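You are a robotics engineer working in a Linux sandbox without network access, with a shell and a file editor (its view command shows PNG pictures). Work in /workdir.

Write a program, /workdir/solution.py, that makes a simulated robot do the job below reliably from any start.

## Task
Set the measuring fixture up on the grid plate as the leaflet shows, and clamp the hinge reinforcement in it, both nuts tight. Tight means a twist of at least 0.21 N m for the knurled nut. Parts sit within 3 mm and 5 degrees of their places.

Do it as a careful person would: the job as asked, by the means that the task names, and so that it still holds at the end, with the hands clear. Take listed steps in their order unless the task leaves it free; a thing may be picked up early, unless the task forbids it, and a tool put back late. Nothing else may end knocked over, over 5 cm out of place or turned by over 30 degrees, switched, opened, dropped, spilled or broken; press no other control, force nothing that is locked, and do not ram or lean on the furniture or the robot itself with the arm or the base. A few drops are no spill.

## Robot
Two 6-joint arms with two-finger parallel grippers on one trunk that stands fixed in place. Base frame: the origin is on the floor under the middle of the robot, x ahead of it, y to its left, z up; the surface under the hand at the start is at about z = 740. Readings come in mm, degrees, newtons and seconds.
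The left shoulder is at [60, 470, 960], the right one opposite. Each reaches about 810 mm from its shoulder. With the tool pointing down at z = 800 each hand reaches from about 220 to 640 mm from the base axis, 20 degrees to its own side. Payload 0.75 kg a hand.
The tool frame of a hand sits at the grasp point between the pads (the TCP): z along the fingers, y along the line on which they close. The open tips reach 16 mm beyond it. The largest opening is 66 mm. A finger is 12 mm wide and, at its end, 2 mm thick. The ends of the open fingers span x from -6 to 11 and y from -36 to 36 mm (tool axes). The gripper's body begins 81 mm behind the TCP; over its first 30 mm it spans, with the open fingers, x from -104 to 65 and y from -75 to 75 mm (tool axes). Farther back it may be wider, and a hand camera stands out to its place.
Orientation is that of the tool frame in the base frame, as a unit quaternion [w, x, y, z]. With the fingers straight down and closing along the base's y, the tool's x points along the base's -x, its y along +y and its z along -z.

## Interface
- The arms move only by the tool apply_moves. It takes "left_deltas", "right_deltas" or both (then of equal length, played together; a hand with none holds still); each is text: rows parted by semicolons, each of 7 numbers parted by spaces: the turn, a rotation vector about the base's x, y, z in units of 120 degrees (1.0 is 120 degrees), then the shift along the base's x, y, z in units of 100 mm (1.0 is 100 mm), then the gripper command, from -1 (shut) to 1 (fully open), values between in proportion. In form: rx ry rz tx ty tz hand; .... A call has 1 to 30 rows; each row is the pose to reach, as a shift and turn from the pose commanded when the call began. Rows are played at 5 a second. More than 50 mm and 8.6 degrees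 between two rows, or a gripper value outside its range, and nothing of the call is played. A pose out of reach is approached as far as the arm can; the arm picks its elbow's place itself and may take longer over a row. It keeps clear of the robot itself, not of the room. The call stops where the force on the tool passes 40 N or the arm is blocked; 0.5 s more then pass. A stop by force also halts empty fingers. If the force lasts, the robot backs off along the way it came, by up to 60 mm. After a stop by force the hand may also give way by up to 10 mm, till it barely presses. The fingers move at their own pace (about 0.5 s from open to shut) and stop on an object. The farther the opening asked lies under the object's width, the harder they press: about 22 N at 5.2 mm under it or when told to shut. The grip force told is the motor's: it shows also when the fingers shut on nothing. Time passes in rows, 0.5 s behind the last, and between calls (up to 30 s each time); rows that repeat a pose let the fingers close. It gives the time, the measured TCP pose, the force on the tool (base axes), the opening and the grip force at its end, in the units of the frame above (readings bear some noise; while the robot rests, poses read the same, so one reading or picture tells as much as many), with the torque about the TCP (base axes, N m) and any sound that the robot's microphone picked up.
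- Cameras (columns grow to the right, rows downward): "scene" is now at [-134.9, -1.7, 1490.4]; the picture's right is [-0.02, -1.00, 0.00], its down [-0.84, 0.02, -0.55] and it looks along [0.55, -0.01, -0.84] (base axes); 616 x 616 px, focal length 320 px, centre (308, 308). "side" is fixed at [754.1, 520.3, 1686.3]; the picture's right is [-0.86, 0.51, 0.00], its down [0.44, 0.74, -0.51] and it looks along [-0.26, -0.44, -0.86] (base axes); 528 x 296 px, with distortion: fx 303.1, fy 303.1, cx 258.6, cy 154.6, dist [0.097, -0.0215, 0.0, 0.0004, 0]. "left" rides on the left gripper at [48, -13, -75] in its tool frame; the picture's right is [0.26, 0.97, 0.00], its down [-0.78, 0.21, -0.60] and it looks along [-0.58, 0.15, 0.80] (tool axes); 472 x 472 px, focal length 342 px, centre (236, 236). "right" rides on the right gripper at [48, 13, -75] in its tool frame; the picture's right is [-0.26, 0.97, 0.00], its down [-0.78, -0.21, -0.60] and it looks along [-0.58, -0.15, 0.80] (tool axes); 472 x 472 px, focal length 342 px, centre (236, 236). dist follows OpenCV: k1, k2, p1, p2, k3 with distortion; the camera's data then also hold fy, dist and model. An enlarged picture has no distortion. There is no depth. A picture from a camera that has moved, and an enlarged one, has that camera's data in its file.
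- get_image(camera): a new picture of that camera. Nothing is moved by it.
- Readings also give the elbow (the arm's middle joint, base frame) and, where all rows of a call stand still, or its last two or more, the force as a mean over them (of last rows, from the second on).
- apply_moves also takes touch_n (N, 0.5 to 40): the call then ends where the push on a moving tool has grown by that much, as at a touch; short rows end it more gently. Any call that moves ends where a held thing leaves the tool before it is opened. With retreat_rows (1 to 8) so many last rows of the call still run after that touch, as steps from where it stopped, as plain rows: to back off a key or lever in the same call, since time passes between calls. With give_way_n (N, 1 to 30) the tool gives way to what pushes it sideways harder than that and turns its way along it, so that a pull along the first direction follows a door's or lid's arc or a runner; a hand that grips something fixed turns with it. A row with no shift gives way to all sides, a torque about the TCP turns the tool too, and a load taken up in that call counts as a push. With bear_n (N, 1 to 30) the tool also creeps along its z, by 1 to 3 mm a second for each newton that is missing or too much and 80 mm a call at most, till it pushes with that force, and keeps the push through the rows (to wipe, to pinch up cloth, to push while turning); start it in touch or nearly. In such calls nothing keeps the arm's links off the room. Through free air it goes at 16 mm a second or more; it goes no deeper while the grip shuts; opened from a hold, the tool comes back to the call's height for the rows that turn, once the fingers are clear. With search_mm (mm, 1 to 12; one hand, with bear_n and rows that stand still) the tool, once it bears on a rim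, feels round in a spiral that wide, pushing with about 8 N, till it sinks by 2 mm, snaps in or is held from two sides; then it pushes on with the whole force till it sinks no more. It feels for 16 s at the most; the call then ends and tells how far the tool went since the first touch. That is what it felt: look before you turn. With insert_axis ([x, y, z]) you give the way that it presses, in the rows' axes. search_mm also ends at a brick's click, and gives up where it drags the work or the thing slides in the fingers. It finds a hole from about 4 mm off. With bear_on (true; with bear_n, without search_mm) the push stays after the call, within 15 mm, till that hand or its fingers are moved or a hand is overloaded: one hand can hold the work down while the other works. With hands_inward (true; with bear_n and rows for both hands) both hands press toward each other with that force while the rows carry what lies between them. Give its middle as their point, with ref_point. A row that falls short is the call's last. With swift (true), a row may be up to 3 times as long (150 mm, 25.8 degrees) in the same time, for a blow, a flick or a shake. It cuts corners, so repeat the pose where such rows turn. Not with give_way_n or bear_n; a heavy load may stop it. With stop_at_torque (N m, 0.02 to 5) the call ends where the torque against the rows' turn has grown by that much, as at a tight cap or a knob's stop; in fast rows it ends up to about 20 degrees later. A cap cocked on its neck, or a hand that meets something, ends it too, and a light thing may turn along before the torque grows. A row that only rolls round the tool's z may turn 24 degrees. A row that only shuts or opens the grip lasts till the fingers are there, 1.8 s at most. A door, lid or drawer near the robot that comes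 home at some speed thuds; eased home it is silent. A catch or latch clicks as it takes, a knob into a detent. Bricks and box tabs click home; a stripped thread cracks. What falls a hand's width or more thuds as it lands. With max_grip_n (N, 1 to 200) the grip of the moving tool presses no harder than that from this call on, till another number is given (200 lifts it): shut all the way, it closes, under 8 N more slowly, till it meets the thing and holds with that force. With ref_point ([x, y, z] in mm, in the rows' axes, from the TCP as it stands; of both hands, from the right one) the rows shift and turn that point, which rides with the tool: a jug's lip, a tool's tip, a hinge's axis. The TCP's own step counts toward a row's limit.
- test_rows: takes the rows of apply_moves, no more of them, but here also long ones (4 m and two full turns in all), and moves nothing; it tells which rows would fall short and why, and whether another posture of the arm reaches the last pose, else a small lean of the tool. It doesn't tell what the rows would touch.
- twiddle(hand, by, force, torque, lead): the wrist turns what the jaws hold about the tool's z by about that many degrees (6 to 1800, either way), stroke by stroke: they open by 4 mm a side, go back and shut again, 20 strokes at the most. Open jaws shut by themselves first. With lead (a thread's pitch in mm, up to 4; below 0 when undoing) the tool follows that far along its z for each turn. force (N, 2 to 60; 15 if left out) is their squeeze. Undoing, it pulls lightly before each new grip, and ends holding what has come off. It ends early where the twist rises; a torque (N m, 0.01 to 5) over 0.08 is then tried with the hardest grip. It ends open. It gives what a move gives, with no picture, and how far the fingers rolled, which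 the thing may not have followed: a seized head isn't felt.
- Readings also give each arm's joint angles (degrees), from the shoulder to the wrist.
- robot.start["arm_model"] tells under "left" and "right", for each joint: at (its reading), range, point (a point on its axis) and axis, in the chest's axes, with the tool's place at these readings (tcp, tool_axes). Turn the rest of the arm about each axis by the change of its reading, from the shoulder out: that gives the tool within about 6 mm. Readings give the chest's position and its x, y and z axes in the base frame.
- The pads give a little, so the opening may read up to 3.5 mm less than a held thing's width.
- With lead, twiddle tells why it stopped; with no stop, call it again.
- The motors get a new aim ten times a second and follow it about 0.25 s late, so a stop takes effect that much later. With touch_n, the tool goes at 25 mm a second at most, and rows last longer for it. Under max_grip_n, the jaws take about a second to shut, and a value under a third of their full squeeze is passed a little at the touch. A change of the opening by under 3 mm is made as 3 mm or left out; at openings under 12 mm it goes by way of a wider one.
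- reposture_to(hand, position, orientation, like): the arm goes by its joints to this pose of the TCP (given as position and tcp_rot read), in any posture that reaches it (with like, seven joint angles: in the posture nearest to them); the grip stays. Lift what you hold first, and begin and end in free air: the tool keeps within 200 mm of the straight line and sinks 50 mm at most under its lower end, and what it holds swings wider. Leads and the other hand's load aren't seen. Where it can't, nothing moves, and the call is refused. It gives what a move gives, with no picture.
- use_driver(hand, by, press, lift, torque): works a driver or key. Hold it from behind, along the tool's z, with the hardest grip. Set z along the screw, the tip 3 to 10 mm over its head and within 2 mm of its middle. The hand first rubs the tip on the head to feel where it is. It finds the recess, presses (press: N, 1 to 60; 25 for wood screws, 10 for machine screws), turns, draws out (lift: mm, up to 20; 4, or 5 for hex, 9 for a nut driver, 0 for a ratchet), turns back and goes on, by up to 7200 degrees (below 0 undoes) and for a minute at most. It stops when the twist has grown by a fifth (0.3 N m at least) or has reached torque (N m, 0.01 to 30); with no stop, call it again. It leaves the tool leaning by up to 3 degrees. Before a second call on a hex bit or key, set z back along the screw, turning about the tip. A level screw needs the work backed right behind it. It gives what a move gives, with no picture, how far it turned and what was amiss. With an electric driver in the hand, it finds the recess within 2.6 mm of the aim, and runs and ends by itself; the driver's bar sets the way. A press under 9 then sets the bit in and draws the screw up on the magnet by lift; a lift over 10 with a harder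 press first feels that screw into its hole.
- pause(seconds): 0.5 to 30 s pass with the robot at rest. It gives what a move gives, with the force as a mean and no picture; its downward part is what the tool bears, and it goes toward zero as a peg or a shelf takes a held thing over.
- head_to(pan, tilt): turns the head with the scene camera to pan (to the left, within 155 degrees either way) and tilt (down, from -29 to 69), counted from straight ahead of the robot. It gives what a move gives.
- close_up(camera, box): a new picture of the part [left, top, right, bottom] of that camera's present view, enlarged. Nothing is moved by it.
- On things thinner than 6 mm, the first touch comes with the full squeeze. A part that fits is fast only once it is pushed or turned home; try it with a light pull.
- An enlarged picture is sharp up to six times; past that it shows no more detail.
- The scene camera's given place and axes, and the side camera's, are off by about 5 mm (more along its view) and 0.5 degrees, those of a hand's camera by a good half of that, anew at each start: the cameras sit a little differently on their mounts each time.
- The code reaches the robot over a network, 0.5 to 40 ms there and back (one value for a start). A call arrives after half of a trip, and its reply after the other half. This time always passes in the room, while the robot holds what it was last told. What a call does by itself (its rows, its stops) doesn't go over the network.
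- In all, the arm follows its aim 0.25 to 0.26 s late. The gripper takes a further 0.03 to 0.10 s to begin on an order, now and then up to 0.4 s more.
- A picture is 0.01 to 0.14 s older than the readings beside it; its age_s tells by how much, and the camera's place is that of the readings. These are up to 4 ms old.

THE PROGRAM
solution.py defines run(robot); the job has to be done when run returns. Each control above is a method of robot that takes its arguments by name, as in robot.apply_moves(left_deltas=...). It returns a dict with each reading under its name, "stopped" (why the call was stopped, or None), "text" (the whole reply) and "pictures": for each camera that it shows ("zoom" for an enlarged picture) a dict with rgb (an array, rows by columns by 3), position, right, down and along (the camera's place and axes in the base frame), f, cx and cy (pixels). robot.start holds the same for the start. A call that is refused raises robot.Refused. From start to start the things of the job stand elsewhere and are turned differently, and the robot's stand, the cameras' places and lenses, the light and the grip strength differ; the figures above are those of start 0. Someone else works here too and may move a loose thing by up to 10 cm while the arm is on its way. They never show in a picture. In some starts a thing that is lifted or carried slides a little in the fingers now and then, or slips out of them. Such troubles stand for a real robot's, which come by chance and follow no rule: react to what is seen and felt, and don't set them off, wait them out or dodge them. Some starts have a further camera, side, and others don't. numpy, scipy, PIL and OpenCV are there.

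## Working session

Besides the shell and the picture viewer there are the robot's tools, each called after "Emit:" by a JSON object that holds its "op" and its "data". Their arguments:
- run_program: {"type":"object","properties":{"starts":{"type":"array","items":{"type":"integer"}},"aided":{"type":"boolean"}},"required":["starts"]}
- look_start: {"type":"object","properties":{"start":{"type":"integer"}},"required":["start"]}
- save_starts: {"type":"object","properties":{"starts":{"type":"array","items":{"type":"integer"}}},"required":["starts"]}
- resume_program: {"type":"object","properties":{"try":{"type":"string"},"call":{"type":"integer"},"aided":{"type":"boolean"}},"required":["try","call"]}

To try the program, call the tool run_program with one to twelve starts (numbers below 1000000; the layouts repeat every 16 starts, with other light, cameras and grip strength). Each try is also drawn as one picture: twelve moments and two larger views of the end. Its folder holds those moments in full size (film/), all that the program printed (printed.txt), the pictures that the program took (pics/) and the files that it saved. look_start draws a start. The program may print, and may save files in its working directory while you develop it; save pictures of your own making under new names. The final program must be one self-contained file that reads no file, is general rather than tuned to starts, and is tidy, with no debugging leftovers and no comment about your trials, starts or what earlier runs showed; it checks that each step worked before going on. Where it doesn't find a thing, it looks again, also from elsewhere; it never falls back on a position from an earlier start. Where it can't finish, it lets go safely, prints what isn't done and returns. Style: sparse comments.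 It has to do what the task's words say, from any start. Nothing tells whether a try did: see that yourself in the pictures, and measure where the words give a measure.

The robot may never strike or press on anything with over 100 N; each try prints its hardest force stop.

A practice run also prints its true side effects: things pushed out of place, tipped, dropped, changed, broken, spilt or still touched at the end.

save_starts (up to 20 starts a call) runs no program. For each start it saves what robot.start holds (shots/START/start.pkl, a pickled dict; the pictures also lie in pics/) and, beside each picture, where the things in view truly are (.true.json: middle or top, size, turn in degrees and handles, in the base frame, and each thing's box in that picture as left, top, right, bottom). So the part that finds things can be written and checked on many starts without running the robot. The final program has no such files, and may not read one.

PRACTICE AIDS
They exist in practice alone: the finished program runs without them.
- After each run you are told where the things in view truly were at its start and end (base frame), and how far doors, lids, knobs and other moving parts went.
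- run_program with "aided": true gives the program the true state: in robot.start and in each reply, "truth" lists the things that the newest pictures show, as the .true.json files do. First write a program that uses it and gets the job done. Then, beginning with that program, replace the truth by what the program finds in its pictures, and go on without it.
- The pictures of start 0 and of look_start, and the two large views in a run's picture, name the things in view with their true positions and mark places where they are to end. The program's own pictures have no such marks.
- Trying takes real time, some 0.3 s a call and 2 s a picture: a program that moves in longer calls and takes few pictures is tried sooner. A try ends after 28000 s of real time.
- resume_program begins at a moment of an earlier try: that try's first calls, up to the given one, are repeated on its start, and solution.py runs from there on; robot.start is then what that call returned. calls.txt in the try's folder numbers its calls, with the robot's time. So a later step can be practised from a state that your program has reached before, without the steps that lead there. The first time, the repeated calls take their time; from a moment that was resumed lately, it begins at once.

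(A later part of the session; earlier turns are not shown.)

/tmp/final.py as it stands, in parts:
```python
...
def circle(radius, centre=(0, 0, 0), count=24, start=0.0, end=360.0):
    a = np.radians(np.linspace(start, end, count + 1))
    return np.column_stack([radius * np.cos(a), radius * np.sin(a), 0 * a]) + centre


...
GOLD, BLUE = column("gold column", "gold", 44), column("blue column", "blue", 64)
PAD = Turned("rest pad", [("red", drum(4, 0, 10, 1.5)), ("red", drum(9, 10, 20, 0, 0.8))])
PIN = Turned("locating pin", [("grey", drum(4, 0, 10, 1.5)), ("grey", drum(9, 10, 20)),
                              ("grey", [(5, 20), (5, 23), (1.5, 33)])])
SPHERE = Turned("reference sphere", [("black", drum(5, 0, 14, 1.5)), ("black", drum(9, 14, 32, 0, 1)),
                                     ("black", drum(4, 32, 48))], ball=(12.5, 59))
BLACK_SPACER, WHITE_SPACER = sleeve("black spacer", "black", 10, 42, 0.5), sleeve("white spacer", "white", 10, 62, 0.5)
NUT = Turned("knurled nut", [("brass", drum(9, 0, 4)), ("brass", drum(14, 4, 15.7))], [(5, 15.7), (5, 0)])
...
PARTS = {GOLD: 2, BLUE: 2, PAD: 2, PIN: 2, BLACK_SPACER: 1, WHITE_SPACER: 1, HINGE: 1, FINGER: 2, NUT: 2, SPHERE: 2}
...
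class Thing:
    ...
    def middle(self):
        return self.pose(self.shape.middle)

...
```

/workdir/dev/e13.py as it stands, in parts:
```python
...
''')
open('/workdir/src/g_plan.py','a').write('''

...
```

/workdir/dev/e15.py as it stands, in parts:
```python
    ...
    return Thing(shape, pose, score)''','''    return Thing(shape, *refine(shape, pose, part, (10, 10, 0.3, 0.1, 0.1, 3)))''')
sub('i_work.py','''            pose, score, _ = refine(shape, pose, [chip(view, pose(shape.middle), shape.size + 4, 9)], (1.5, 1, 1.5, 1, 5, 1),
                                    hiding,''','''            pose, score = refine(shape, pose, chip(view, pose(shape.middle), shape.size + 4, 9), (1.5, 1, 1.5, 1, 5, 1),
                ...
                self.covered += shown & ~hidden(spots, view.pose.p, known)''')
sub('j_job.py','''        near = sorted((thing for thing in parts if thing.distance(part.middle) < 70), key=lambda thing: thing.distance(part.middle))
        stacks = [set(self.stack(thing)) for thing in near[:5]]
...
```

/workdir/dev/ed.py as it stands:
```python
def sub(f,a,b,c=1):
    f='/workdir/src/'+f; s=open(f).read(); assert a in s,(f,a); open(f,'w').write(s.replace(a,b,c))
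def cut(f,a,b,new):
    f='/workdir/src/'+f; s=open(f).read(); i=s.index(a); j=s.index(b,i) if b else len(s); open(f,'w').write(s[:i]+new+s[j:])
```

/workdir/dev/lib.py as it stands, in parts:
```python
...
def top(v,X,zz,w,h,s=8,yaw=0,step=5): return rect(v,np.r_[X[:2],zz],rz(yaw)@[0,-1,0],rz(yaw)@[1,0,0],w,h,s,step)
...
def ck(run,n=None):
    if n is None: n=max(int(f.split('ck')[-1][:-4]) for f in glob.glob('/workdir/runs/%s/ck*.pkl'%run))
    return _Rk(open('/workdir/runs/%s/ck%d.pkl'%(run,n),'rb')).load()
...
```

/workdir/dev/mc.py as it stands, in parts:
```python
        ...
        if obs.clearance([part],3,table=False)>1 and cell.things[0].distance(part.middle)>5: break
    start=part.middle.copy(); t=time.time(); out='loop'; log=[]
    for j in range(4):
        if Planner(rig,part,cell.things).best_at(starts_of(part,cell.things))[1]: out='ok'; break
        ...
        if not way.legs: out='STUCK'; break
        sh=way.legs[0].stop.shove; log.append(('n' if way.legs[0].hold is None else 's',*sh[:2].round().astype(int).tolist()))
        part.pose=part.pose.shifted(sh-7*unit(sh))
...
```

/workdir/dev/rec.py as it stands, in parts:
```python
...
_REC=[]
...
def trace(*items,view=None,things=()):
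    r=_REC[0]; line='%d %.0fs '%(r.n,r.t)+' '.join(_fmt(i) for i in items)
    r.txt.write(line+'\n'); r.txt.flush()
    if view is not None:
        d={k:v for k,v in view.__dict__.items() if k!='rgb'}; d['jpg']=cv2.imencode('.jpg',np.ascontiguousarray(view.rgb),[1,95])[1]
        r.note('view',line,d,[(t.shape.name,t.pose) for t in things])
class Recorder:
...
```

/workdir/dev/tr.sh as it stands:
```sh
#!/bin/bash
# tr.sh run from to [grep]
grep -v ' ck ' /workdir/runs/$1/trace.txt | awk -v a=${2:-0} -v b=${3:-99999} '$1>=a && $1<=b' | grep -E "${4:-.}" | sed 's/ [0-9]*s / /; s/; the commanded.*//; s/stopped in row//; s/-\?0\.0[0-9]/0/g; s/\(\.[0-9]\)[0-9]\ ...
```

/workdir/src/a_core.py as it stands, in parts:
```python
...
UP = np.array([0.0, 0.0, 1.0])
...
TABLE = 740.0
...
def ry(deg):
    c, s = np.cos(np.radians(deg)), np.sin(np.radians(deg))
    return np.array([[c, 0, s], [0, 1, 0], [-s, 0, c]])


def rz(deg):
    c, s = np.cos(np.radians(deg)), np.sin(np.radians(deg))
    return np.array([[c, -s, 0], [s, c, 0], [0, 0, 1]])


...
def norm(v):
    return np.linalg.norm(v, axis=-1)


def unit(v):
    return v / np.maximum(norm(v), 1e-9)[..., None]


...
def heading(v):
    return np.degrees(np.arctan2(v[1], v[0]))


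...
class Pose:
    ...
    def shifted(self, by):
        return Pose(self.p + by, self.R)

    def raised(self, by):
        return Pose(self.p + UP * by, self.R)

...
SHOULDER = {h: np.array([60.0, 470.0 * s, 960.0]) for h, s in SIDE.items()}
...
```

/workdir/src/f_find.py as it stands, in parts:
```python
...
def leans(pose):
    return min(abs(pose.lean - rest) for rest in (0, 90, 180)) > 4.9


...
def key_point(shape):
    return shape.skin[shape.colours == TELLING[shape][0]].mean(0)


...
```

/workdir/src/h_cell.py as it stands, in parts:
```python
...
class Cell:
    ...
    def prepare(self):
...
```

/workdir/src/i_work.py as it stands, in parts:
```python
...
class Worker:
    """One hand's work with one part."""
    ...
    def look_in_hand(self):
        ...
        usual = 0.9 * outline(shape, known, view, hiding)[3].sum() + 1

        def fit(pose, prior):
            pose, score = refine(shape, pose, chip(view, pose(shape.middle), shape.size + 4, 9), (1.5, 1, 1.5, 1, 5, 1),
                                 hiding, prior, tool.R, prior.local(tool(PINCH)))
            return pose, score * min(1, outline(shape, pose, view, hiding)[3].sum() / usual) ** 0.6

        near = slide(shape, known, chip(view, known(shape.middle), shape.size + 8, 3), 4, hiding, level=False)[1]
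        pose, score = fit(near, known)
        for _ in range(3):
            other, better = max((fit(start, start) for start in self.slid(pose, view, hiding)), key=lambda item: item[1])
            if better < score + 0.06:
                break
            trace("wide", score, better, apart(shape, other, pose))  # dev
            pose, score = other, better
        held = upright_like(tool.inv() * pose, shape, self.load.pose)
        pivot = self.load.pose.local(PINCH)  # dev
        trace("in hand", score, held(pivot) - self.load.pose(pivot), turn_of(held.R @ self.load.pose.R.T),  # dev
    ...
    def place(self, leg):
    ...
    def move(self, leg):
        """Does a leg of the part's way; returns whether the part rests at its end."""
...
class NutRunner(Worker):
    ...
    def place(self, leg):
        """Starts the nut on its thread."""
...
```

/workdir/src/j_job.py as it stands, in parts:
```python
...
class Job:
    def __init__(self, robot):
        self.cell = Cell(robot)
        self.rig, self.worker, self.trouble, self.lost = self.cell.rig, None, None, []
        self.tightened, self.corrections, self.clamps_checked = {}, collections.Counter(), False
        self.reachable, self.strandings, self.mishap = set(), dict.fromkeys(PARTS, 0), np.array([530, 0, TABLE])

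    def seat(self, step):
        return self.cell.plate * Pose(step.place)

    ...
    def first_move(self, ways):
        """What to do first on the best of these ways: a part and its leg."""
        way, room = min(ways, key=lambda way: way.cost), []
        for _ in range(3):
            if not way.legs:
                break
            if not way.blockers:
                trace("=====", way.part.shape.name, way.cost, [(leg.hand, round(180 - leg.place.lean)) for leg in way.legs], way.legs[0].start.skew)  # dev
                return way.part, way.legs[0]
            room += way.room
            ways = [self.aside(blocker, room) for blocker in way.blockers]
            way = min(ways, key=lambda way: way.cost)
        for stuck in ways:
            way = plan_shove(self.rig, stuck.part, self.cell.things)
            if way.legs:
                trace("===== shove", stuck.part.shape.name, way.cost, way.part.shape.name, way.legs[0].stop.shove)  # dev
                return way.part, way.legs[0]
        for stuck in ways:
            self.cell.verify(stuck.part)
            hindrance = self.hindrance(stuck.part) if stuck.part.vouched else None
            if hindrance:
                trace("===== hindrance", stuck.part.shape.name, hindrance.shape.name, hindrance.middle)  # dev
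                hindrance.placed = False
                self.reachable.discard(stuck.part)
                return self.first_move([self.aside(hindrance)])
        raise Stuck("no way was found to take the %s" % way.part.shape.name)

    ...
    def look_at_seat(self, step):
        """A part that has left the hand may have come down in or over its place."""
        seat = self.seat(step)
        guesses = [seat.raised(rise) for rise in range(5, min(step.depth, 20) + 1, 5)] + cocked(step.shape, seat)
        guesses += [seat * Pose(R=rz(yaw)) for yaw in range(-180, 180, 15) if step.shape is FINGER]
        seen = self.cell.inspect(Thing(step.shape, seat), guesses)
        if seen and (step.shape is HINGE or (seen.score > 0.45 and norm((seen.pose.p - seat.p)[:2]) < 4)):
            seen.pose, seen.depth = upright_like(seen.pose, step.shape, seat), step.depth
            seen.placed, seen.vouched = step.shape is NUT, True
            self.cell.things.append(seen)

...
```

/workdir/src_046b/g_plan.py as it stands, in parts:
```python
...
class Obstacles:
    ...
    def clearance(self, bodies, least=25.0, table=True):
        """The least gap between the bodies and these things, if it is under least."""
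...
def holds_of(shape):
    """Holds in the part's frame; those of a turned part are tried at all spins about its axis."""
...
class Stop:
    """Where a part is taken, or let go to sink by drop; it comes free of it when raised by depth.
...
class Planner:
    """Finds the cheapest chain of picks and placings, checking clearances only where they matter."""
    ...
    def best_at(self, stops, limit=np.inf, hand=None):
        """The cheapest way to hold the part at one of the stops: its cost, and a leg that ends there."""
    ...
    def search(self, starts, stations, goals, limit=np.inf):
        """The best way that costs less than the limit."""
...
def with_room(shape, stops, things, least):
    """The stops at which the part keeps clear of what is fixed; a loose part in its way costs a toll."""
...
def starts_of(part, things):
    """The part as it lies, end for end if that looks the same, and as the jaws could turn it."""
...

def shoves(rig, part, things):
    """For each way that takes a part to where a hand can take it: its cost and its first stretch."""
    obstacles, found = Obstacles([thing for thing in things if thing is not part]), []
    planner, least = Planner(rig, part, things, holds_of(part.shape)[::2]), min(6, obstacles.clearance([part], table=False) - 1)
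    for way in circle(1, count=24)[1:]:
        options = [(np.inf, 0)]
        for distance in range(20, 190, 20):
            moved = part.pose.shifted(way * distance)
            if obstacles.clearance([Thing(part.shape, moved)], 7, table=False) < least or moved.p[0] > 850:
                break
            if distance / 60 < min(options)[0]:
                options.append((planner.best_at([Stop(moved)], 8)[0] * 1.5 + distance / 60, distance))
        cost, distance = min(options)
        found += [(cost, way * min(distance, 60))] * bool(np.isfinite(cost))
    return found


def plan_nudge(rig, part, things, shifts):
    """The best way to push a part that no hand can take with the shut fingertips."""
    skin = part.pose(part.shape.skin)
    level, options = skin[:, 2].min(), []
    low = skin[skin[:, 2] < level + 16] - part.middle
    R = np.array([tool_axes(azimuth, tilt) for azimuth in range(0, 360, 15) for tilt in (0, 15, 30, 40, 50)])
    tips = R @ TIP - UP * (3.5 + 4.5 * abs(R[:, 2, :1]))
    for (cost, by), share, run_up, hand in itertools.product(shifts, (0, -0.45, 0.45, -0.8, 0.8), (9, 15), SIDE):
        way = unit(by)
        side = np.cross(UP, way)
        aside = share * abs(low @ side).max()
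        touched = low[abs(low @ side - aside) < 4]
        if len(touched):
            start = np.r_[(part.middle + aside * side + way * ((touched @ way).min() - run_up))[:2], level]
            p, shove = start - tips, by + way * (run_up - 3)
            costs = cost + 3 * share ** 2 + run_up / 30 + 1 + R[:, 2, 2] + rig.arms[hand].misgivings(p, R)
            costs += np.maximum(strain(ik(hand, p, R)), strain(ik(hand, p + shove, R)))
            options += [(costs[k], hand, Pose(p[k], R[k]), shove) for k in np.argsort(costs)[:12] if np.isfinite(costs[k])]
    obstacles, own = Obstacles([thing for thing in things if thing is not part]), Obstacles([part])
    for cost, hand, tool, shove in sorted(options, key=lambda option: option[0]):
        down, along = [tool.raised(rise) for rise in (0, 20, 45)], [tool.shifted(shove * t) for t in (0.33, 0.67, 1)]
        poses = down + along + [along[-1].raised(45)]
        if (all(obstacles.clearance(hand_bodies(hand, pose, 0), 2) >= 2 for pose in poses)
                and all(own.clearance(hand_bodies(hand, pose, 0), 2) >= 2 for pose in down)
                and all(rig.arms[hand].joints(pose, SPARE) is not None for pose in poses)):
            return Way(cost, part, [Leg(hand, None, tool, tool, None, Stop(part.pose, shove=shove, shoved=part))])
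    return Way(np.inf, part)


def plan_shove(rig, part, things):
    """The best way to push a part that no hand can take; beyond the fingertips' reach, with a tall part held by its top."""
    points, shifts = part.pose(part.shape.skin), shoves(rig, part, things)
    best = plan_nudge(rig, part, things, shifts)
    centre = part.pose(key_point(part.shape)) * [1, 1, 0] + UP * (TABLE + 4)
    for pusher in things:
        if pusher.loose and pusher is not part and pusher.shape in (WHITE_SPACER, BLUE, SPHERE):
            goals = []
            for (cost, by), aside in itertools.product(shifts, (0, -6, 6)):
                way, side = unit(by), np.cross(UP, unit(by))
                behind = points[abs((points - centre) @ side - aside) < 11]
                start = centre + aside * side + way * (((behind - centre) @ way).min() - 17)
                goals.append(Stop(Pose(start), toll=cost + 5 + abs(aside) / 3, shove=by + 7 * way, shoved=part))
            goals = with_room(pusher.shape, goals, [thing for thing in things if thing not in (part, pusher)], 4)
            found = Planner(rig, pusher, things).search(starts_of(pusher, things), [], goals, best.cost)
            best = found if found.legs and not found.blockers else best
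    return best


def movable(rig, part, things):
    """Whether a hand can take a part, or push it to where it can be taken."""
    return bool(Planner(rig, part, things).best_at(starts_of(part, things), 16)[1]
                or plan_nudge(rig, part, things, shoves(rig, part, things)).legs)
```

```bash
cd /workdir; cp -r src src_047; cat tmp/m1.txt | tail -1; cat > dev/e16.py <<'E'
from ed import *
sub('i_work.py','''        pose, score = fit(near, known)
''','''        pose, score = max(fit(known, known), fit(near, known), key=lambda item: item[1])
''')
sub('j_job.py','''(seen.score > 0.45 and norm((seen.pose.p - seat.p)[:2]) < 4)''','''(seen.score > 0.45 + 0.1 * leans(seen.pose) and norm((seen.pose.p - seat.p)[:2]) < 4)''')
cut('g_plan.py','def shoves(','def plan_nudge','''def nearer_shoulder(point):
    """The level line from the nearer shoulder to a point."""
    return min(((point - shoulder) * [1, 1, 0] for shoulder in SHOULDER.values()), key=norm)


def shoves(rig, part, things):
    """For each way that takes a part to where a hand can take it, or at least nearer: its cost and its first stretch."""
    obstacles, found = Obstacles([thing for thing in things if thing is not part]), []
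    planner, least = Planner(rig, part, things, holds_of(part.shape)[::2]), min(6, obstacles.clearance([part], table=False) - 1)
    for way in circle(1, count=24)[1:]:
        options = [(np.inf, 0)]
        for distance in range(20, 190, 20):
            moved = part.pose.shifted(way * distance)
            if obstacles.clearance([Thing(part.shape, moved)], 7, table=False) < least or moved.p[0] > 850:
                break
            if distance / 60 < min(options)[0]:
                options.append((planner.best_at([Stop(moved)], 8)[0] * 1.5 + distance / 60, distance))
            before, after = (norm(nearer_shoulder(pose(part.shape.middle))) for pose in (part.pose, moved))
            if distance <= 60 and 600 < after < before - 12:
                options.append((22 - (before - after) / 10, distance))
        cost, distance = min(options)
        found += [(cost, way * min(distance, 60))] * bool(np.isfinite(cost))
    return found


''')
cut('g_plan.py','def plan_shove(','def movable','''def shove_stops(shape, part, shifts):
    """Poses from which a tall part, upright or with its foot stretched out, pushes another one."""
    out, own, stops = unit(nearer_shoulder(part.middle)), Obstacles([part]), []
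    for (cost, by), aside, lean in itertools.product(shifts, (0, -6, 6), (0, 25, 45)):
        way, centre = unit(by), part.pose(key_point(part.shape))
        pose = Pose(centre + aside * np.cross(UP, way) + out * lean / 8, rz(heading(out)) @ ry(-lean))
        pose = pose.raised(TABLE + 4 - pose(shape.skin)[:, 2].min())
        while own.clearance([Thing(shape, pose)], 7, table=False) < 6:
            pose = pose.shifted(-2 * way)
        stops.append(Stop(pose, toll=cost + 5 + abs(aside) / 3 + lean / 15, shove=by + 7 * way, shoved=part))
    return stops


def plan_shove(rig, part, things):
    """The best way to push a part that no hand can take; beyond the fingertips' reach, with a tall part held by its top."""
    shifts = shoves(rig, part, things)
    best = plan_nudge(rig, part, things, shifts)
    pushers = [thing for thing in things if thing is not part
               and (thing.shape is SPHERE or (thing.loose and thing.shape in (WHITE_SPACER, BLUE)))]
    for pusher in sorted(pushers, key=lambda thing: thing.placed):
        if not (pusher.placed and best.legs):
            others = [thing for thing in things if thing not in (part, pusher)]
            goals = with_room(pusher.shape, shove_stops(pusher.shape, part, shifts), others, 4)
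            found = Planner(rig, pusher, things).search(starts_of(pusher, things), [], goals, best.cost)
            best = found if found.legs and not found.blockers else best
    return best


''')
sub('j_job.py','''way.legs[0].stop.shove)  # dev
''','''way.legs[0].stop.shove, way.legs[0].stop.pose.lean)  # dev
                way.part.placed = False
''')
E
cd dev; python3 e16.py; grep -n "def leans" -A4 ../src/*.py; grep -n "def loose" -B3 -A4 ../src/*.py; sed -n 298,315p ../src/g_plan.py; cat > q7.py <<'E'
from lib import *
import lib,time
for run,n,sh in (('047_start61',410,PAD),('047_start62',1455,SPHERE),('047_start62',62,NUT)):
    job=ck(run,n); cell=job.cell; rig=job.rig
    part=max([t for t in cell.things if t.shape is sh and t.loose],key=lambda t:t.middle[0])
    for j in range(5):
        t=time.time()
        c,leg=Planner(rig,part,cell.things).best_at(starts_of(part,cell.things))
        if leg: print(' ok',c); break
        way=plan_shove(rig,part,cell.things)
        if not way.legs: print(' STUCK',[(round(c,1),b.round()) for c,b in shoves(job.rig,part,cell.things)]); break
        leg=way.legs[0]; s=leg.stop.shove
        print(run,part.middle.round(),round(way.cost,1),way.part.shape.name,leg.hand,s.round(),round(leg.stop.pose.lean),round(180-leg.pick.lean),round(180-leg.place.lean),time.time()-t)
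        part.pose=part.pose.shifted(s-7*unit(s))
E
python3 q7.py
```

```text
{'STUCK0': 5, 'ok1': 11, 'ok0': 10, 'ok2': 2, 'STUCK1': 2}
../src/f_find.py:112:def leans(pose):
../src/f_find.py-113-    return min(abs(pose.lean - rest) for rest in (0, 90, 180)) > 4.9
../src/f_find.py-114-
../src/f_find.py-115-
../src/f_find.py-116-def levels_at(point, things):
../src/d_shapes.py-212-        return self.pose(self.shape.middle)
../src/d_shapes.py-213-
../src/d_shapes.py-214-    @property
../src/d_shapes.py:215:    def loose(self):
../src/d_shapes.py-216-        return self.shape in PARTS and not self.placed
../src/d_shapes.py-217-
../src/d_shapes.py-218-    def distance(self, points):
../src/d_shapes.py-219-        return self.shape.distance(self.pose.local(points))
                tools = [self.tool(stops[s], k, h)[0] for s, k, h in ends]
                return self.way(cost, [Leg(list(SIDE)[k], self.holds[h], *tools[2 * n:2 * n + 2], stops[a], stops[b])
                                       for n, ((a, k, h), (b, _, _)) in enumerate(zip(ends[::2], ends[1::2]))])
            for s, k, h in ends:
                for near in np.argsort(self.least[stops[s]][k] + self.hold_costs)[:5].tolist() + [h] * 8:
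                    if np.isfinite(self.least[stops[s]][k, near]):
                        self.confirm(stops[s], k, near)
                table[s] = self.least[stops[s]].ravel()
        return Way(np.inf, self.part)

    def way(self, cost, legs):
        room = [body for leg in legs for stop, tool in ((leg.start, leg.pick), (leg.stop, leg.place))
                for body in self.approach(stop, leg.hand, tool, leg.hold.width)[2]]
        room += [Thing(self.shape, stop.pose.raised(rise)) for leg in legs for rise in (0, 20)
                 for stop in [leg.stop] + [leg.start] * bool(leg.start.skew)]
        room = [Thing(body.shape, body.pose, placed=True) for body in room]
        blockers = [thing for thing in self.things if thing.loose and Obstacles([thing]).clearance(room, 4, table=False) < 3]
        return Way(cost, self.part, legs, room, blockers)
047_start61 [720. 212. 749.] 23.4 rest pad left [-64. -17.   0.] 90 40 40 2.8889012336730957
047_start61 [663. 197. 749.] 16.7 white spacer left [-17.  65.   0.] 25 10 35 1.816774606704712
 ok 5.557757551201022
047_start62 [749. 158. 751.] 30.6 reference sphere left [-65.  17.   0.] 25 35 60 1.3569927215576172
047_start62 [691. 174. 751.] 17.5 reference sphere left [ 0. 67.  0.] 25 20 45 1.251805067062378
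047_start62 [691. 234. 751.] 9.2 reference sphere left [ 0. 72.  0.] 86 40 40 0.5196731090545654
 ok 5.9518892039891735
047_start62 [ 677. -126.  748.] 16.4 white spacer right [ 34. -58.   0.] 0 40 40 17.913795232772827
 ok 4.888771656939449
```

```bash
cd /workdir/dev; sed -i "s/log.append(('n' if way.legs\[0\].hold is None else 's',/log.append(('n' if way.legs[0].hold is None else 's%d'%round(way.legs[0].stop.pose.lean),/; s/for j in range(4):/for j in range(7):/" mc.py; (timeout 500 python3 mc.py 047_start61 410 'rest pad' 1 30 > ../tmp/m1.txt 2>&1 &) ; timeout 500 python3 mc.py 047_start56 341 'locating pin' 2 30 > ../tmp/m2.txt 2>&1; while pgrep -f mc.py >/dev/null; do sleep 2; done; grep -hE 'STUCK|loop|s45|\{' ../tmp/m1.txt ../tmp/m2.txt | cut -c1-190; cat build.py; cat x18.py | head -40
```

```text
[702.  22.] r 783 yaw 18 ok [('s45', -47, -47), ('s25', -14, -23), ('s25', 0, -67)] 17
[671.  82.] r 724 yaw 54 loop [('s0', 0, -67), ('s25', 0, 67), ('s0', 0, -67), ('s25', 0, 67), ('s0', 0, -67), ('s25', 0, 67), ('s0', 0, -67)] 51
[709.  12.] r 795 yaw 171 STUCK [] 3
[674.  84.] r 725 yaw 40 loop [('s25', 0, -67), ('s45', -26, -7), ('s25', 0, 67), ('s25', 0, -67), ('s25', 0, 67), ('s25', 0, -67), ('s25', 0, 67)] 44
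[695.  52.] r 760 yaw 98 ok [('s45', -17, 65), ('s25', -17, 65), ('n', 0, 66)] 19
{'ok3': 2, 'ok1': 11, 'ok0': 10, 'ok2': 3, 'loop7': 2, 'STUCK0': 1, 'ok4': 1}
[700.  70.] r 755 yaw 69 STUCK [('s45', -17, -65), ('s45', -33, -33)] 20
[667.  23.] r 754 yaw 71 STUCK [('s45', -26, -7)] 13
[697.  49.] r 764 yaw 100 STUCK [('s25', -58, -34)] 5
[705.  -8.] r 793 yaw 125 STUCK [] 3
[724. -84.] r 768 yaw 110 ok [('s45', 0, -67), ('s25', 0, -67), ('n', -62, 36), ('n', -70, 19)] 10
[712. -98.] r 750 yaw 107 ok [('s45', -17, -65), ('n', -72, 0)] 5
[690.   4.] r 783 yaw 72 STUCK [('s45', -41, -24)] 14
{'ok0': 15, 'STUCK2': 1, 'STUCK1': 3, 'ok2': 4, 'ok1': 4, 'STUCK0': 1, 'ok3': 1, 'ok4': 1}
"""build.py [exp files...]: concatenates src (+ dev extras) into solution.py"""
import sys,glob
s=''.join(open(f).read() for f in sorted(glob.glob('/workdir/src/*.py')))
for f in sys.argv[1:]: s+='\n\n'+open('/workdir/dev/'+f).read()
open('/workdir/solution.py','w').write(s); compile(s,'solution.py','exec'); print(len(s.splitlines()),'lines')
_rng=np.random.default_rng(int(_tm.time()*1e6)%1000003); _place=Worker.place; _carry=Worker.carry; _left=dict(throw=2,slip=1,hinge=1)
class Done(Exception): pass
def _truth(tag,shape):
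    T=_REC[0].last.get('truth') or []
    trace('TRUE',tag,[(np.array(t['centre']),t.get('tilt')) for t in T if t['name']==shape.name])
def place(self,leg):
    stop,arm=leg.stop,self.arm
    kind='throw' if self.shape in (PAD,PIN) else 'hinge' if self.shape is HINGE else None
    if not kind or not stop.drop or not _left[kind] or _rng.random()>(0.45 if kind=='throw' else 0.5): return _place(self,leg)
    goal=self.bring(leg)
    off=rz(_rng.uniform(0,360))[:,0]*(_rng.uniform(7,26) if kind=='throw' else _rng.uniform(5,16))
    arm.glide(self.holding_at(goal.raised(stop.depth+16).shifted(off)),6)
    if kind=='hinge': arm.glide(self.holding_at(goal.raised(stop.depth+4).shifted(off)),4)
    _left[kind]-=1; trace('INJECT',kind,self.shape.name,goal.p+off,off)
    arm.grip(self.width+25); self.release(stop); _truth('after',self.shape)
    return self.check()
def carry(self,goal,depth):
    if _left['slip'] and self.shape is not HINGE and _rng.random()<0.1:
        self.free_level=0.0; arm=self.arm
        path=route(arm,arm.joints(self.holding_at(goal.raised(depth+16))),self.cell.others(self.part),self.load,24)
        k=int(len(path)*_rng.uniform(0.1,0.95))+1; arm.follow(path[:k]); _left['slip']-=1
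        trace('INJECT','slip',self.shape.name,arm.tool.p); arm.grip(self.width+15); arm.grip(0); _truth('after',self.shape)
    return _carry(self,goal,depth)
Worker.place=place; Worker.carry=carry
_stock=Job.take_stock
def take_stock(self):
    _stock(self)
    if self.open_steps()[0].shape is FINGER or _tm.time()-_REC[0].t0>3000: raise Done
Job.take_stock=take_stock
_run=run
def run(robot):
    try: _run(robot)
    except Done: print('done',_REC[0].n)
```

```bash
cd /workdir/dev; cat > e17.py <<'E'
from ed import *
sub('g_plan.py','''def plan_shove(rig, part, things):
    """The best way to push a part that no hand can take; beyond the fingertips' reach, with a tall part held by its top."""
    shifts = shoves(rig, part, things)
''','''def plan_shove(rig, part, things, stuck_at):
    """The best way to push a part that no hand can take; beyond the fingertips' reach, with a tall part held by its top."""
    shifts = [(cost + 10 * sum(norm(part.middle + by - place) < 25 < norm(by) for place in stuck_at), by)
              for cost, by in shoves(rig, part, things)]
''')
sub('j_job.py','''            way = plan_shove(self.rig, stuck.part, self.cell.things)
''','''            way = plan_shove(self.rig, stuck.part, self.cell.things, self.stuck_at)
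''')
sub('j_job.py','''                way.part.placed = False
''','''                self.stuck_at.append(stuck.part.middle)
                way.part.placed = False
''')
sub('j_job.py','''        self.reachable, self.strandings, self.mishap = set(), dict.fromkeys(PARTS, 0), np.array([530, 0, TABLE])
''','''        self.reachable, self.strandings, self.stuck_at = set(), dict.fromkeys(PARTS, 0), []
        self.mishap = np.array([530, 0, TABLE])
''')
E
python3 e17.py; sed -i "s/way=plan_shove(rig,part,cell.things)/way=plan_shove(rig,part,cell.things,seen); seen.append(part.middle)/; s/out='loop'; log=\[\]/out='loop'; log=[]; seen=[]/" mc.py; (timeout 500 python3 mc.py 047_start61 410 'rest pad' 1 30 > ../tmp/m1.txt 2>&1 &) ; timeout 500 python3 mc.py 047_start62 1455 'reference sphere' 2 24 > ../tmp/m2.txt 2>&1; while pgrep -f mc.py >/dev/null; do sleep 2; done; grep -hE 'STUCK|loop|s45|\{' ../tmp/m1.txt ../tmp/m2.txt | cut -c1-190; grep -l restore x*.py | tail -1 | xargs cat
```

```text
[702.  22.] r 783 yaw 18 ok [('s45', -47, -47), ('s25', -14, -23), ('s25', 0, -67)] 16
[671.  82.] r 724 yaw 54 STUCK [('s0', 0, -67), ('s45', -26, -7), ('s45', -7, 26), ('s25', 0, -67)] 30
[709.  12.] r 795 yaw 171 STUCK [] 3
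[674.  84.] r 725 yaw 40 ok [('s25', 0, -67), ('s45', -26, -7), ('s25', 0, 67), ('s0', 0, 67), ('s0', 0, 67)] 42
[695.  52.] r 760 yaw 98 ok [('s45', -17, 65), ('s25', -17, 65), ('n', 0, 66)] 18
{'ok3': 2, 'ok1': 11, 'ok0': 10, 'ok2': 3, 'STUCK4': 1, 'STUCK0': 1, 'ok4': 1, 'ok5': 1}
[716.  -7.] r 803 yaw 146 STUCK [] 1
[705. -83.] r 752 yaw 69 STUCK [] 3
[ 672. -130.] r 700 yaw 71 STUCK [] 17
[744. 109.] r 773 yaw 106 ok [('s45', -65, -17)] 1
[703. -58.] r 763 yaw 105 STUCK [] 1
[657. 117.] r 694 yaw 40 STUCK [] 0
[690. -23.] r 772 yaw 102 STUCK [('s25', -33, 33)] 7
[ 702. -105.] r 739 yaw 100 STUCK [] 11
[674.   2.] r 772 yaw 125 STUCK [('s25', -7, -26)] 5
[ 727. -128.] r 749 yaw 101 STUCK [] 1
{'ok0': 11, 'STUCK0': 7, 'ok1': 2, 'STUCK1': 2, 'ok2': 1, 'ok3': 1}
def run(robot):
    robot=Recorder(robot); job=restore('029_start29',308); cell=job.cell; arm=cell.arms['left']; rng=np.random.default_rng(3)
    for a in cell.arms.values(): a.read(robot.start)
    arm.aim=fk('left',arm.q); base=arm.tool.shifted(np.array([1.0,0.3,-0.2])); arm.adrift=False
    arm.grip(14.5); arm.grip(30); arm.shift(UP*30); arm.anchor(); t0=_tm.time(); last=None; seat=job.seat(STEPS[6])
    for V,up,count in [((30,),5.5,50)]:
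        offs=[]; highs=[]
        for k in range(count):
            arm.settle(base.raised(3),PINCH,-UP,1.5)
            if k%3==1:
                view=cell.close_up('left',seat(PIN.corners),8); s=judge(PIN,seat,view,jaws(arm.tool,arm.gap),(1,1,4,3,3,0.1)); highs.append(s.pose.p[2]-seat.p[2])
            arm.advance(PINCH,base.raised(0.6)(PINCH),-UP); arm.grip(24,0)
            if arm.gap<10: print('LOST',last,np.round(highs,1)); return
            g=arm.tool; d=rz(rng.uniform(0,360))[:,0]*2.2
            arm.glide(g.raised(up+2.5),3); arm.glide(g.shifted(d+UP*up),2)
            last=(V,k,(arm.tool.p-g.p).round(1),d.round(1)); offs.append(arm.tool.p-g.p); trace('trial',*last)
            arm.grip(*V)
        offs=np.array(offs); print(V,count,np.percentile(norm(offs[:,:2]),[10,50,90]),np.percentile(offs[:,2],[10,50,90]),np.round(highs,1),round(_tm.time()-t0))
```

```bash
cd /workdir; cat > dev/x19.py <<'E'
import os as _os
_rng=np.random.default_rng(int.from_bytes(_os.urandom(3),'big'))
class Done(Exception): pass
_stops=shove_stops; _want=[(WHITE_SPACER,SPHERE,SPHERE,BLUE)[_rng.integers(4)],(25,45,45)[_rng.integers(3)]]; _count=[0]
def shove_stops(shape,part,shifts):
    out=_stops(shape,part,shifts)
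    for s in out: s.toll+=15*(shape is not _want[0])+15*(abs(s.pose.lean-_want[1])>3)
    return out
def _truth(tag):
    T=_REC[0].last.get('truth') or []
    trace('TRUE',tag,[(t['name'],np.array(t['centre'])) for t in T if t['name']=='knurled nut'])
_shove=Worker.shove
def shove(self,leg):
    trace('WANT',_want[0].name,_want[1],leg.stop.pose.p,leg.stop.shove,leg.stop.shoved.middle); _count[0]+=1
    return _shove(self,leg)
Worker.shove=shove
_stock=Job.take_stock
def take_stock(self):
    _stock(self)
    trace('NUTS',[t.middle for t in self.cell.things if t.shape is NUT])
    if _count[0] and not self.trouble or _REC[0].n>170: raise Done
Job.take_stock=take_stock
_run=run
def run(robot):
    try: _run(robot)
    except Done: print('done',_REC[0].n)
E
python3 dev/build.py rec.py x19.py
```

```text
2974 lines
```

Emit:
{"op": "run_program", "data": {"starts": [14,30,46,62], "aided": true}}

```text
start 14: the program ran to its end; ended at 279 s after 197 calls; force stops 0; side effects: none; picture: runs/048_start14/film.png
truly, at the start (base frame, mm): short gold column middle [389.0, 71.0, 762.0], turned -16.0 degrees; locating pin middle [626.0, 363.0, 757.0], turned 68.0 degrees; short gold column middle [370.0, -23.0, 762.0], turned -18.0 degrees; rest pad middle [482.0, 368.0, 750.0], turned -165.0 degrees; tall blue column middle [737.0, 171.0, 772.0], turned 93.0 degrees; locating pin middle [506.0, -5.0, 766.0], turned -172.0 degrees; tall blue column middle [637.0, 98.0, 772.0], turned -27.0 degrees; rest pad middle [395.0, -170.0, 750.0], turned 34.0 degrees; reference sphere middle [760.0, 218.0, 776.0], turned 102.0 degrees; reference sphere middle [403.0, 294.0, 776.0], turned -69.0 degrees; hinge reinforcement middle [671.0, -448.0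, 755.0], turned 62.0 degrees; short black spacer middle [628.0, -284.0, 761.0], turned 110.0 degrees; clamp finger middle [445.0, -381.0, 745.0], turned -135.0 degrees; long white spacer middle [401.0, -126.0, 771.0], turned 61.0 degrees; clamp finger middle [542.0, -347.0, 745.0], turned -145.0 degrees; knurled nut middle [303.0, -139.0, 748.0], turned -90.0 degrees
truly, at the end (base frame, mm): short gold column middle [555.0, -5.0, 768.0], turned -17.0 degrees; locating pin middle [626.0, 363.0, 757.0], turned 68.0 degrees; short gold column middle [505.0, -5.0, 768.0], turned -50.0 degrees; rest pad middle [482.0, 368.0, 750.0], turned -165.0 degrees; tall blue column middle [737.0, 171.0, 772.0], turned 93.0 degrees; locating pin middle [352.0, 104.0, 757.0], turned -163.0 degrees; tall blue column middle [637.0, 98.0, 772.0], turned -27.0 degrees; rest pad middle [395.0, -170.0, 750.0], turned 34.0 degrees; reference sphere middle [760.0, 218.0, 776.0], turned 102.0 degrees; reference sphere middle [403.0, 294.0, 776.0], turned -69.0 degrees; hinge reinforcement middle [671.0, -448.0, 755.0], turned 62.0 degrees; short black spacer middle [628.0, -284.0, 761.0], turned 110.0 degrees; clamp finger middle [445.0, -381.0, 745.0], turned -135.0 degrees; long white spacer middle [401.0, -126.0, 771.0], turned 61.0 degrees; clamp finger middle [542.0, -347.0, 745.0], turned -145.0 degrees; knurled nut middle [303.0, -139.0, 748.0], turned -90.0 degrees
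done 197

start 30: the program ran to its end; ended at 268 s after 187 calls; force stops 0; side effects: none; picture: runs/048_start30/film.png
truly, at the start (base frame, mm): short gold column middle [389.0, 71.0, 762.0], turned -16.0 degrees; locating pin middle [626.0, 363.0, 757.0], turned 68.0 degrees; short gold column middle [370.0, -23.0, 762.0], turned -18.0 degrees; rest pad middle [482.0, 368.0, 750.0], turned -165.0 degrees; tall blue column middle [737.0, 171.0, 772.0], turned 93.0 degrees; locating pin middle [506.0, -5.0, 766.0], turned -172.0 degrees; tall blue column middle [637.0, 98.0, 772.0], turned -27.0 degrees; rest pad middle [395.0, -170.0, 750.0], turned 34.0 degrees; reference sphere middle [760.0, 218.0, 776.0], turned 102.0 degrees; reference sphere middle [403.0, 294.0, 776.0], turned -69.0 degrees; hinge reinforcement middle [671.0, -448.0, 755.0], turned 62.0 degrees; short black spacer middle [628.0, -284.0, 761.0], turned 110.0 degrees; clamp finger middle [445.0, -381.0, 745.0], turned -135.0 degrees; long white spacer middle [401.0, -126.0, 771.0], turned 61.0 degrees; clamp finger middle [542.0, -347.0, 745.0], turned -145.0 degrees; knurled nut middle [303.0, -139.0, 748.0], turned -90.0 degrees
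truly, at the end (base frame, mm): short gold column middle [555.0, -5.0, 768.0], turned -17.0 degrees; locating pin middle [626.0, 363.0, 757.0], turned 68.0 degrees; short gold column middle [505.0, -5.0, 768.0], turned -49.0 degrees; rest pad middle [482.0, 368.0, 750.0], turned -165.0 degrees; tall blue column middle [737.0, 171.0, 772.0], turned 93.0 degrees; locating pin middle [351.0, 103.0, 757.0], turned -164.0 degrees; tall blue column middle [637.0, 98.0, 772.0], turned -27.0 degrees; rest pad middle [395.0, -170.0, 750.0], turned 34.0 degrees; reference sphere middle [760.0, 218.0, 776.0], turned 102.0 degrees; reference sphere middle [403.0, 294.0, 776.0], turned -69.0 degrees; hinge reinforcement middle [671.0, -448.0, 755.0], turned 62.0 degrees; short black spacer middle [628.0, -284.0, 761.0], turned 110.0 degrees; clamp finger middle [445.0, -381.0, 745.0], turned -135.0 degrees; long white spacer middle [401.0, -126.0, 771.0], turned 61.0 degrees; clamp finger middle [542.0, -347.0, 745.0], turned -145.0 degrees; knurled nut middle [303.0, -139.0, 748.0], turned -90.0 degrees
done 187

start 46: the program ran to its end; ended at 297 s after 200 calls; force stops 0; side effects: none; picture: runs/048_start46/film.png
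truly, at the start (base frame, mm): short gold column middle [389.0, 71.0, 762.0], turned -16.0 degrees; locating pin middle [626.0, 363.0, 757.0], turned 68.0 degrees; short gold column middle [370.0, -23.0, 762.0], turned -18.0 degrees; rest pad middle [482.0, 368.0, 750.0], turned -165.0 degrees; tall blue column middle [737.0, 171.0, 772.0], turned 93.0 degrees; locating pin middle [506.0, -5.0, 766.0], turned -172.0 degrees; tall blue column middle [637.0, 98.0, 772.0], turned -27.0 degrees; rest pad middle [395.0, -170.0, 750.0], turned 34.0 degrees; reference sphere middle [760.0, 218.0, 776.0], turned 102.0 degrees; reference sphere middle [403.0, 294.0, 776.0], turned -69.0 degrees; hinge reinforcement middle [671.0, -448.0, 755.0], turned 62.0 degrees; short black spacer middle [628.0, -284.0, 761.0], turned 110.0 degrees; clamp finger middle [445.0, -381.0, 745.0], turned -135.0 degrees; long white spacer middle [401.0, -126.0, 771.0], turned 61.0 degrees; clamp finger middle [542.0, -347.0, 745.0], turned -145.0 degrees; knurled nut middle [303.0, -139.0, 748.0], turned -90.0 degrees
truly, at the end (base frame, mm): short gold column middle [555.0, -5.0, 768.0], turned -16.0 degrees; locating pin middle [626.0, 363.0, 757.0], turned 68.0 degrees; short gold column middle [505.0, -5.0, 768.0], turned -53.0 degrees; rest pad middle [482.0, 368.0, 750.0], turned -165.0 degrees; tall blue column middle [737.0, 171.0, 772.0], turned 93.0 degrees; locating pin middle [351.0, 103.0, 757.0], turned -162.0 degrees; tall blue column middle [637.0, 98.0, 772.0], turned -27.0 degrees; rest pad middle [395.0, -170.0, 750.0], turned 34.0 degrees; reference sphere middle [760.0, 218.0, 776.0], turned 102.0 degrees; reference sphere middle [403.0, 294.0, 776.0], turned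 -69.0 degrees; hinge reinforcement middle [671.0, -448.0, 755.0], turned 62.0 degrees; short black spacer middle [628.0, -284.0, 761.0], turned 110.0 degrees; clamp finger middle [445.0, -381.0, 745.0], turned -135.0 degrees; long white spacer middle [401.0, -126.0, 771.0], turned 61.0 degrees; clamp finger middle [542.0, -347.0, 745.0], turned -145.0 degrees; knurled nut middle [303.0, -139.0, 748.0], turned -90.0 degrees
done 200

start 62: the program ran to its end; ended at 320 s after 216 calls; force stops 0; side effects: none; picture: runs/048_start62/film.png
truly, at the start (base frame, mm): short gold column middle [389.0, 71.0, 762.0], turned -16.0 degrees; locating pin middle [626.0, 363.0, 757.0], turned 68.0 degrees; short gold column middle [370.0, -23.0, 762.0], turned -18.0 degrees; rest pad middle [482.0, 368.0, 750.0], turned -165.0 degrees; tall blue column middle [737.0, 171.0, 772.0], turned 93.0 degrees; locating pin middle [506.0, -5.0, 766.0], turned -172.0 degrees; tall blue column middle [637.0, 98.0, 772.0], turned -27.0 degrees; rest pad middle [395.0, -170.0, 750.0], turned 34.0 degrees; reference sphere middle [760.0, 218.0, 776.0], turned 102.0 degrees; reference sphere middle [403.0, 294.0, 776.0], turned -69.0 degrees; hinge reinforcement middle [671.0, -448.0, 755.0], turned 62.0 degrees; short black spacer middle [628.0, -284.0, 761.0], turned 110.0 degrees; clamp finger middle [445.0, -381.0, 745.0], turned -135.0 degrees; long white spacer middle [401.0, -126.0, 771.0], turned 61.0 degrees; clamp finger middle [542.0, -347.0, 745.0], turned -145.0 degrees; knurled nut middle [303.0, -139.0, 748.0], turned -90.0 degrees
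truly, at the end (base frame, mm): short gold column middle [555.0, -5.0, 768.0], turned -17.0 degrees; locating pin middle [626.0, 363.0, 757.0], turned 68.0 degrees; short gold column middle [505.0, -5.0, 768.0], turned -50.0 degrees; rest pad middle [482.0, 368.0, 750.0], turned -165.0 degrees; tall blue column middle [737.0, 171.0, 772.0], turned 93.0 degrees; locating pin middle [351.0, 104.0, 757.0], turned -162.0 degrees; tall blue column middle [455.0, -55.0, 778.0], turned -66.0 degrees; rest pad middle [395.0, -170.0, 750.0], turned 34.0 degrees; reference sphere middle [760.0, 218.0, 776.0], turned 102.0 degrees; reference sphere middle [403.0, 294.0, 776.0], turned -69.0 degrees; hinge reinforcement middle [671.0, -448.0, 755.0], turned 62.0 degrees; short black spacer middle [628.0, -284.0, 761.0], turned 110.0 degrees; clamp finger middle [445.0, -381.0, 745.0], turned -135.0 degrees; long white spacer middle [401.0, -126.0, 771.0], turned 61.0 degrees; clamp finger middle [542.0, -347.0, 745.0], turned -145.0 degrees; knurled nut middle [303.0, -139.0, 748.0], turned -90.0 degrees
done 216
```

```bash
cd /workdir; for s in 14 30 46 62; do echo $s; dev/tr.sh 048_start$s 0 999 '=====|TROUBLE|WANT|NUTS|found|STOP' | head -14; done
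```

```text
14
59 found 17 0 ()
62 NUTS ([307 -141 748] [677 -127 748])
64 ===== gold column 2.1 ((right 35)) 0
103 NUTS ([307 -141 748] [677 -127 748])
103 ===== locating pin 8.0 ((right 30)) 0
129 NUTS ([307 -141 748] [677 -127 748])
129 ===== gold column 1.2 ((right 30)) 0
197 NUTS ([307 -141 748] [677 -127 748])
30
59 found 17 0 ()
62 NUTS ([307 -141 748] [677 -127 748])
64 ===== gold column 2.1 ((right 35)) 0
119 NUTS ([307 -141 748] [677 -127 748])
119 ===== locating pin 8.0 ((right 30)) 0
144 NUTS ([307 -141 748] [677 -127 748])
144 ===== gold column 1.2 ((right 30)) 0
187 NUTS ([307 -141 748] [677 -127 748])
46
59 found 17 0 ()
62 NUTS ([307 -141 748] [678 -126 748])
64 ===== gold column 2.1 ((right 35)) 0
112 NUTS ([307 -141 748] [678 -126 748])
112 ===== locating pin 8.0 ((right 30)) 0
138 NUTS ([307 -141 748] [678 -126 748])
138 ===== gold column 1.2 ((right 30)) 0
200 NUTS ([307 -141 748] [678 -126 748])
62
59 found 17 0 ()
62 NUTS ([307 -141 748] [678 -127 748])
64 ===== gold column 2.1 ((right 35)) 0
104 NUTS ([307 -141 748] [678 -127 748])
104 ===== locating pin 8.0 ((right 30)) 0
133 NUTS ([307 -141 748] [678 -127 748])
133 ===== gold column 1.2 ((right 30)) 0
170 NUTS ([307 -141 748] [678 -127 748])
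170 ===== blue column 6.5 ((left 40) (right 15)) 0
216 NUTS ([307 -141 748] [678 -127 748])
```

```bash
cd /workdir/dev; cat > e18.py <<'E'
from ed import *
sub('g_plan.py','def shove_stops(shape, part, shifts):\n    """Poses from which a tall part, upright or with its foot stretched out, pushes another one."""','def shove_stops(shape, lean, part, shifts):\n    """Poses from which a tall part, its foot stretched out by lean, pushes another one."""')
sub('g_plan.py','for (cost, by), aside, lean in itertools.product(shifts, (0, -6, 6), (0, 25, 45)):','for (cost, by), aside in itertools.product(shifts, (0, -6, 6)):')
sub('g_plan.py','''    for pusher in sorted(pushers, key=lambda thing: thing.placed):
''','''    for pusher, lean in itertools.product(sorted(pushers, key=lambda thing: thing.placed), (0, 25, 45)):
''')
sub('g_plan.py','shove_stops(pusher.shape, part, shifts)','shove_stops(pusher.shape, lean, part, shifts)')
E
python3 e18.py; cat > q9.py <<'E'
from lib import *
import time
for run,n in (('048_start14',62),('048_start46',62)):
    job=ck(run,n); cell=job.cell; rig=job.rig; things=cell.things
    part=max([t for t in things if t.shape is NUT and t.loose],key=lambda t:t.middle[0])
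    shifts=shoves(rig,part,things); print([(round(c,1),b[:2].round()) for c,b in shifts])
    if run.endswith('14'):
      for pusher in things:
        if pusher.shape in (WHITE_SPACER,BLUE,SPHERE):
            for lean in (0,25,45):
                t=time.time(); others=[x for x in things if x not in (part,pusher)]
                goals=with_room(pusher.shape,shove_stops(pusher.shape,lean,part,shifts),others,4)
                f=Planner(rig,pusher,things).search(starts_of(pusher,things),[],goals)
                print(pusher.shape.name,pusher.middle.round(),lean,len(goals),round(f.cost,1),len(f.blockers),round(time.time()-t,1))
    t=time.time(); w=plan_shove(rig,part,things,[]); print(w.cost,w.part.shape.name,w.legs and w.legs[0].stop.pose.lean,time.time()-t)
E
python3 q9.py
```

```text
[(np.float64(20.6), array([-19.,   5.])), (np.float64(20.3), array([-20.,   0.])), (np.float64(20.1), array([-19.,  -5.])), (np.float64(20.0), array([-17., -10.])), (np.float64(20.1), array([-14., -14.])), (np.float64(18.6), array([-20., -35.])), (np.float64(18.0), array([-16., -58.])), (np.float64(4.2), array([ -0., -60.])), (np.float64(5.0), array([ 16., -58.])), (np.float64(6.5), array([ 30., -52.])), (np.float64(12.2), array([ 42., -42.]))]
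white spacer [ 405. -128.  771.] 0 33 16.3 0 2.6
white spacer [ 405. -128.  771.] 25 32 inf 0 11.7
white spacer [ 405. -128.  771.] 45 30 inf 0 8.0
blue column [742. 168. 772.] 0 33 inf 0 0.7
blue column [742. 168. 772.] 25 32 inf 0 0.4
blue column [742. 168. 772.] 45 28 inf 0 0.2
blue column [642.  95. 772.] 0 33 inf 0 0.4
blue column [642.  95. 772.] 25 32 inf 0 0.4
blue column [642.  95. 772.] 45 28 inf 0 0.2
reference sphere [765. 214. 776.] 0 33 inf 0 0.6
reference sphere [765. 214. 776.] 25 33 inf 0 0.3
reference sphere [765. 214. 776.] 45 30 inf 0 0.2
reference sphere [409. 292. 776.] 0 33 inf 0 0.3
reference sphere [409. 292. 776.] 25 33 inf 0 0.3
reference sphere [409. 292. 776.] 45 30 inf 0 0.2
16.286427246948975 white spacer 0.0 14.723655939102173
[(np.float64(20.6), array([-19.,   5.])), (np.float64(20.3), array([-20.,   0.])), (np.float64(20.1), array([-19.,  -5.])), (np.float64(20.0), array([-17., -10.])), (np.float64(20.1), array([-14., -14.])), (np.float64(18.6), array([-20., -35.])), (np.float64(18.0), array([-16., -58.])), (np.float64(4.3), array([ -0., -60.])), (np.float64(5.1), array([ 16., -58.])), (np.float64(6.5), array([ 30., -52.])), (np.float64(12.2), array([ 42., -42.]))]
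16.383766385386313 white spacer 0.0 14.589569330215454
```

```bash
cd /workdir/dev; cat > e19.py <<'E'
from ed import *
sub('g_plan.py','''            if obstacles.clearance([Thing(part.shape, moved)], 7, table=False) < least or moved.p[0] > 850:
''','''            room = obstacles.clearance([Thing(part.shape, moved)], 15, table=False)
            if room < least or moved.p[0] > 850:
''')
sub('g_plan.py','if distance <= 60 and 600 < after < before - 12:','if distance <= 60 and room > 14 and 600 < after < before - 12:')
E
python3 e19.py; cat > x20.py <<'E'
import os as _os
_rng=np.random.default_rng(int.from_bytes(_os.urandom(3),'big'))
def run(robot):
    robot=Recorder(robot); job=Job(robot); cell=job.cell; cell.prepare(); rig=job.rig; things=cell.things
    parts=sorted([t for t in things if t.loose and (t.shape in (PAD,PIN,NUT) or (isinstance(t.shape,Turned) and 45<t.pose.lean<135))],key=lambda t:-norm(nearer_shoulder(t.middle))-100*(45<t.pose.lean<135))
    shapes=[(SPHERE,WHITE_SPACER,BLUE),(WHITE_SPACER,SPHERE,BLUE)][_rng.integers(2)]
    def find():
        for part in parts[:5]:
            out=unit(nearer_shoulder(part.middle)); obs=Obstacles(cell.others(part))
            shifts=[(0,rz(a)@out*60) for a in (90,-90,135,-135) if all(obs.clearance([Thing(part.shape,part.pose.shifted(rz(a)@out*d))],8,table=False)>6 for d in (30,60))]
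            for shape in shapes:
                for pusher in things:
                    if pusher.shape is shape and pusher is not part and shifts:
                        goals=with_room(shape,shove_stops(shape,45,part,shifts),cell.others(part,pusher),4)
                        w=Planner(rig,pusher,things).search(starts_of(pusher,things),[],goals,20)
                        if w.legs and not w.blockers: return w,part
    w,part=find(); leg=w.legs[0]
    trace('WANT',w.part.shape.name,leg.hand,180-leg.pick.lean,180-leg.place.lean,part.shape.name,part.middle,part.pose.lean,leg.stop.shove,norm(nearer_shoulder(part.middle)))
    job.worker=Worker(cell,leg.hand,w.part)
    try: job.worker.move(leg)
    except Trouble as t: job.trouble=t; trace('TROUBLE',str(t))
    job.take_stock()
    trace('AFTER',[t.middle for t in cell.things if t.shape is part.shape])
E
cd ..; python3 dev/build.py rec.py x20.py
```

```text
2972 lines
```

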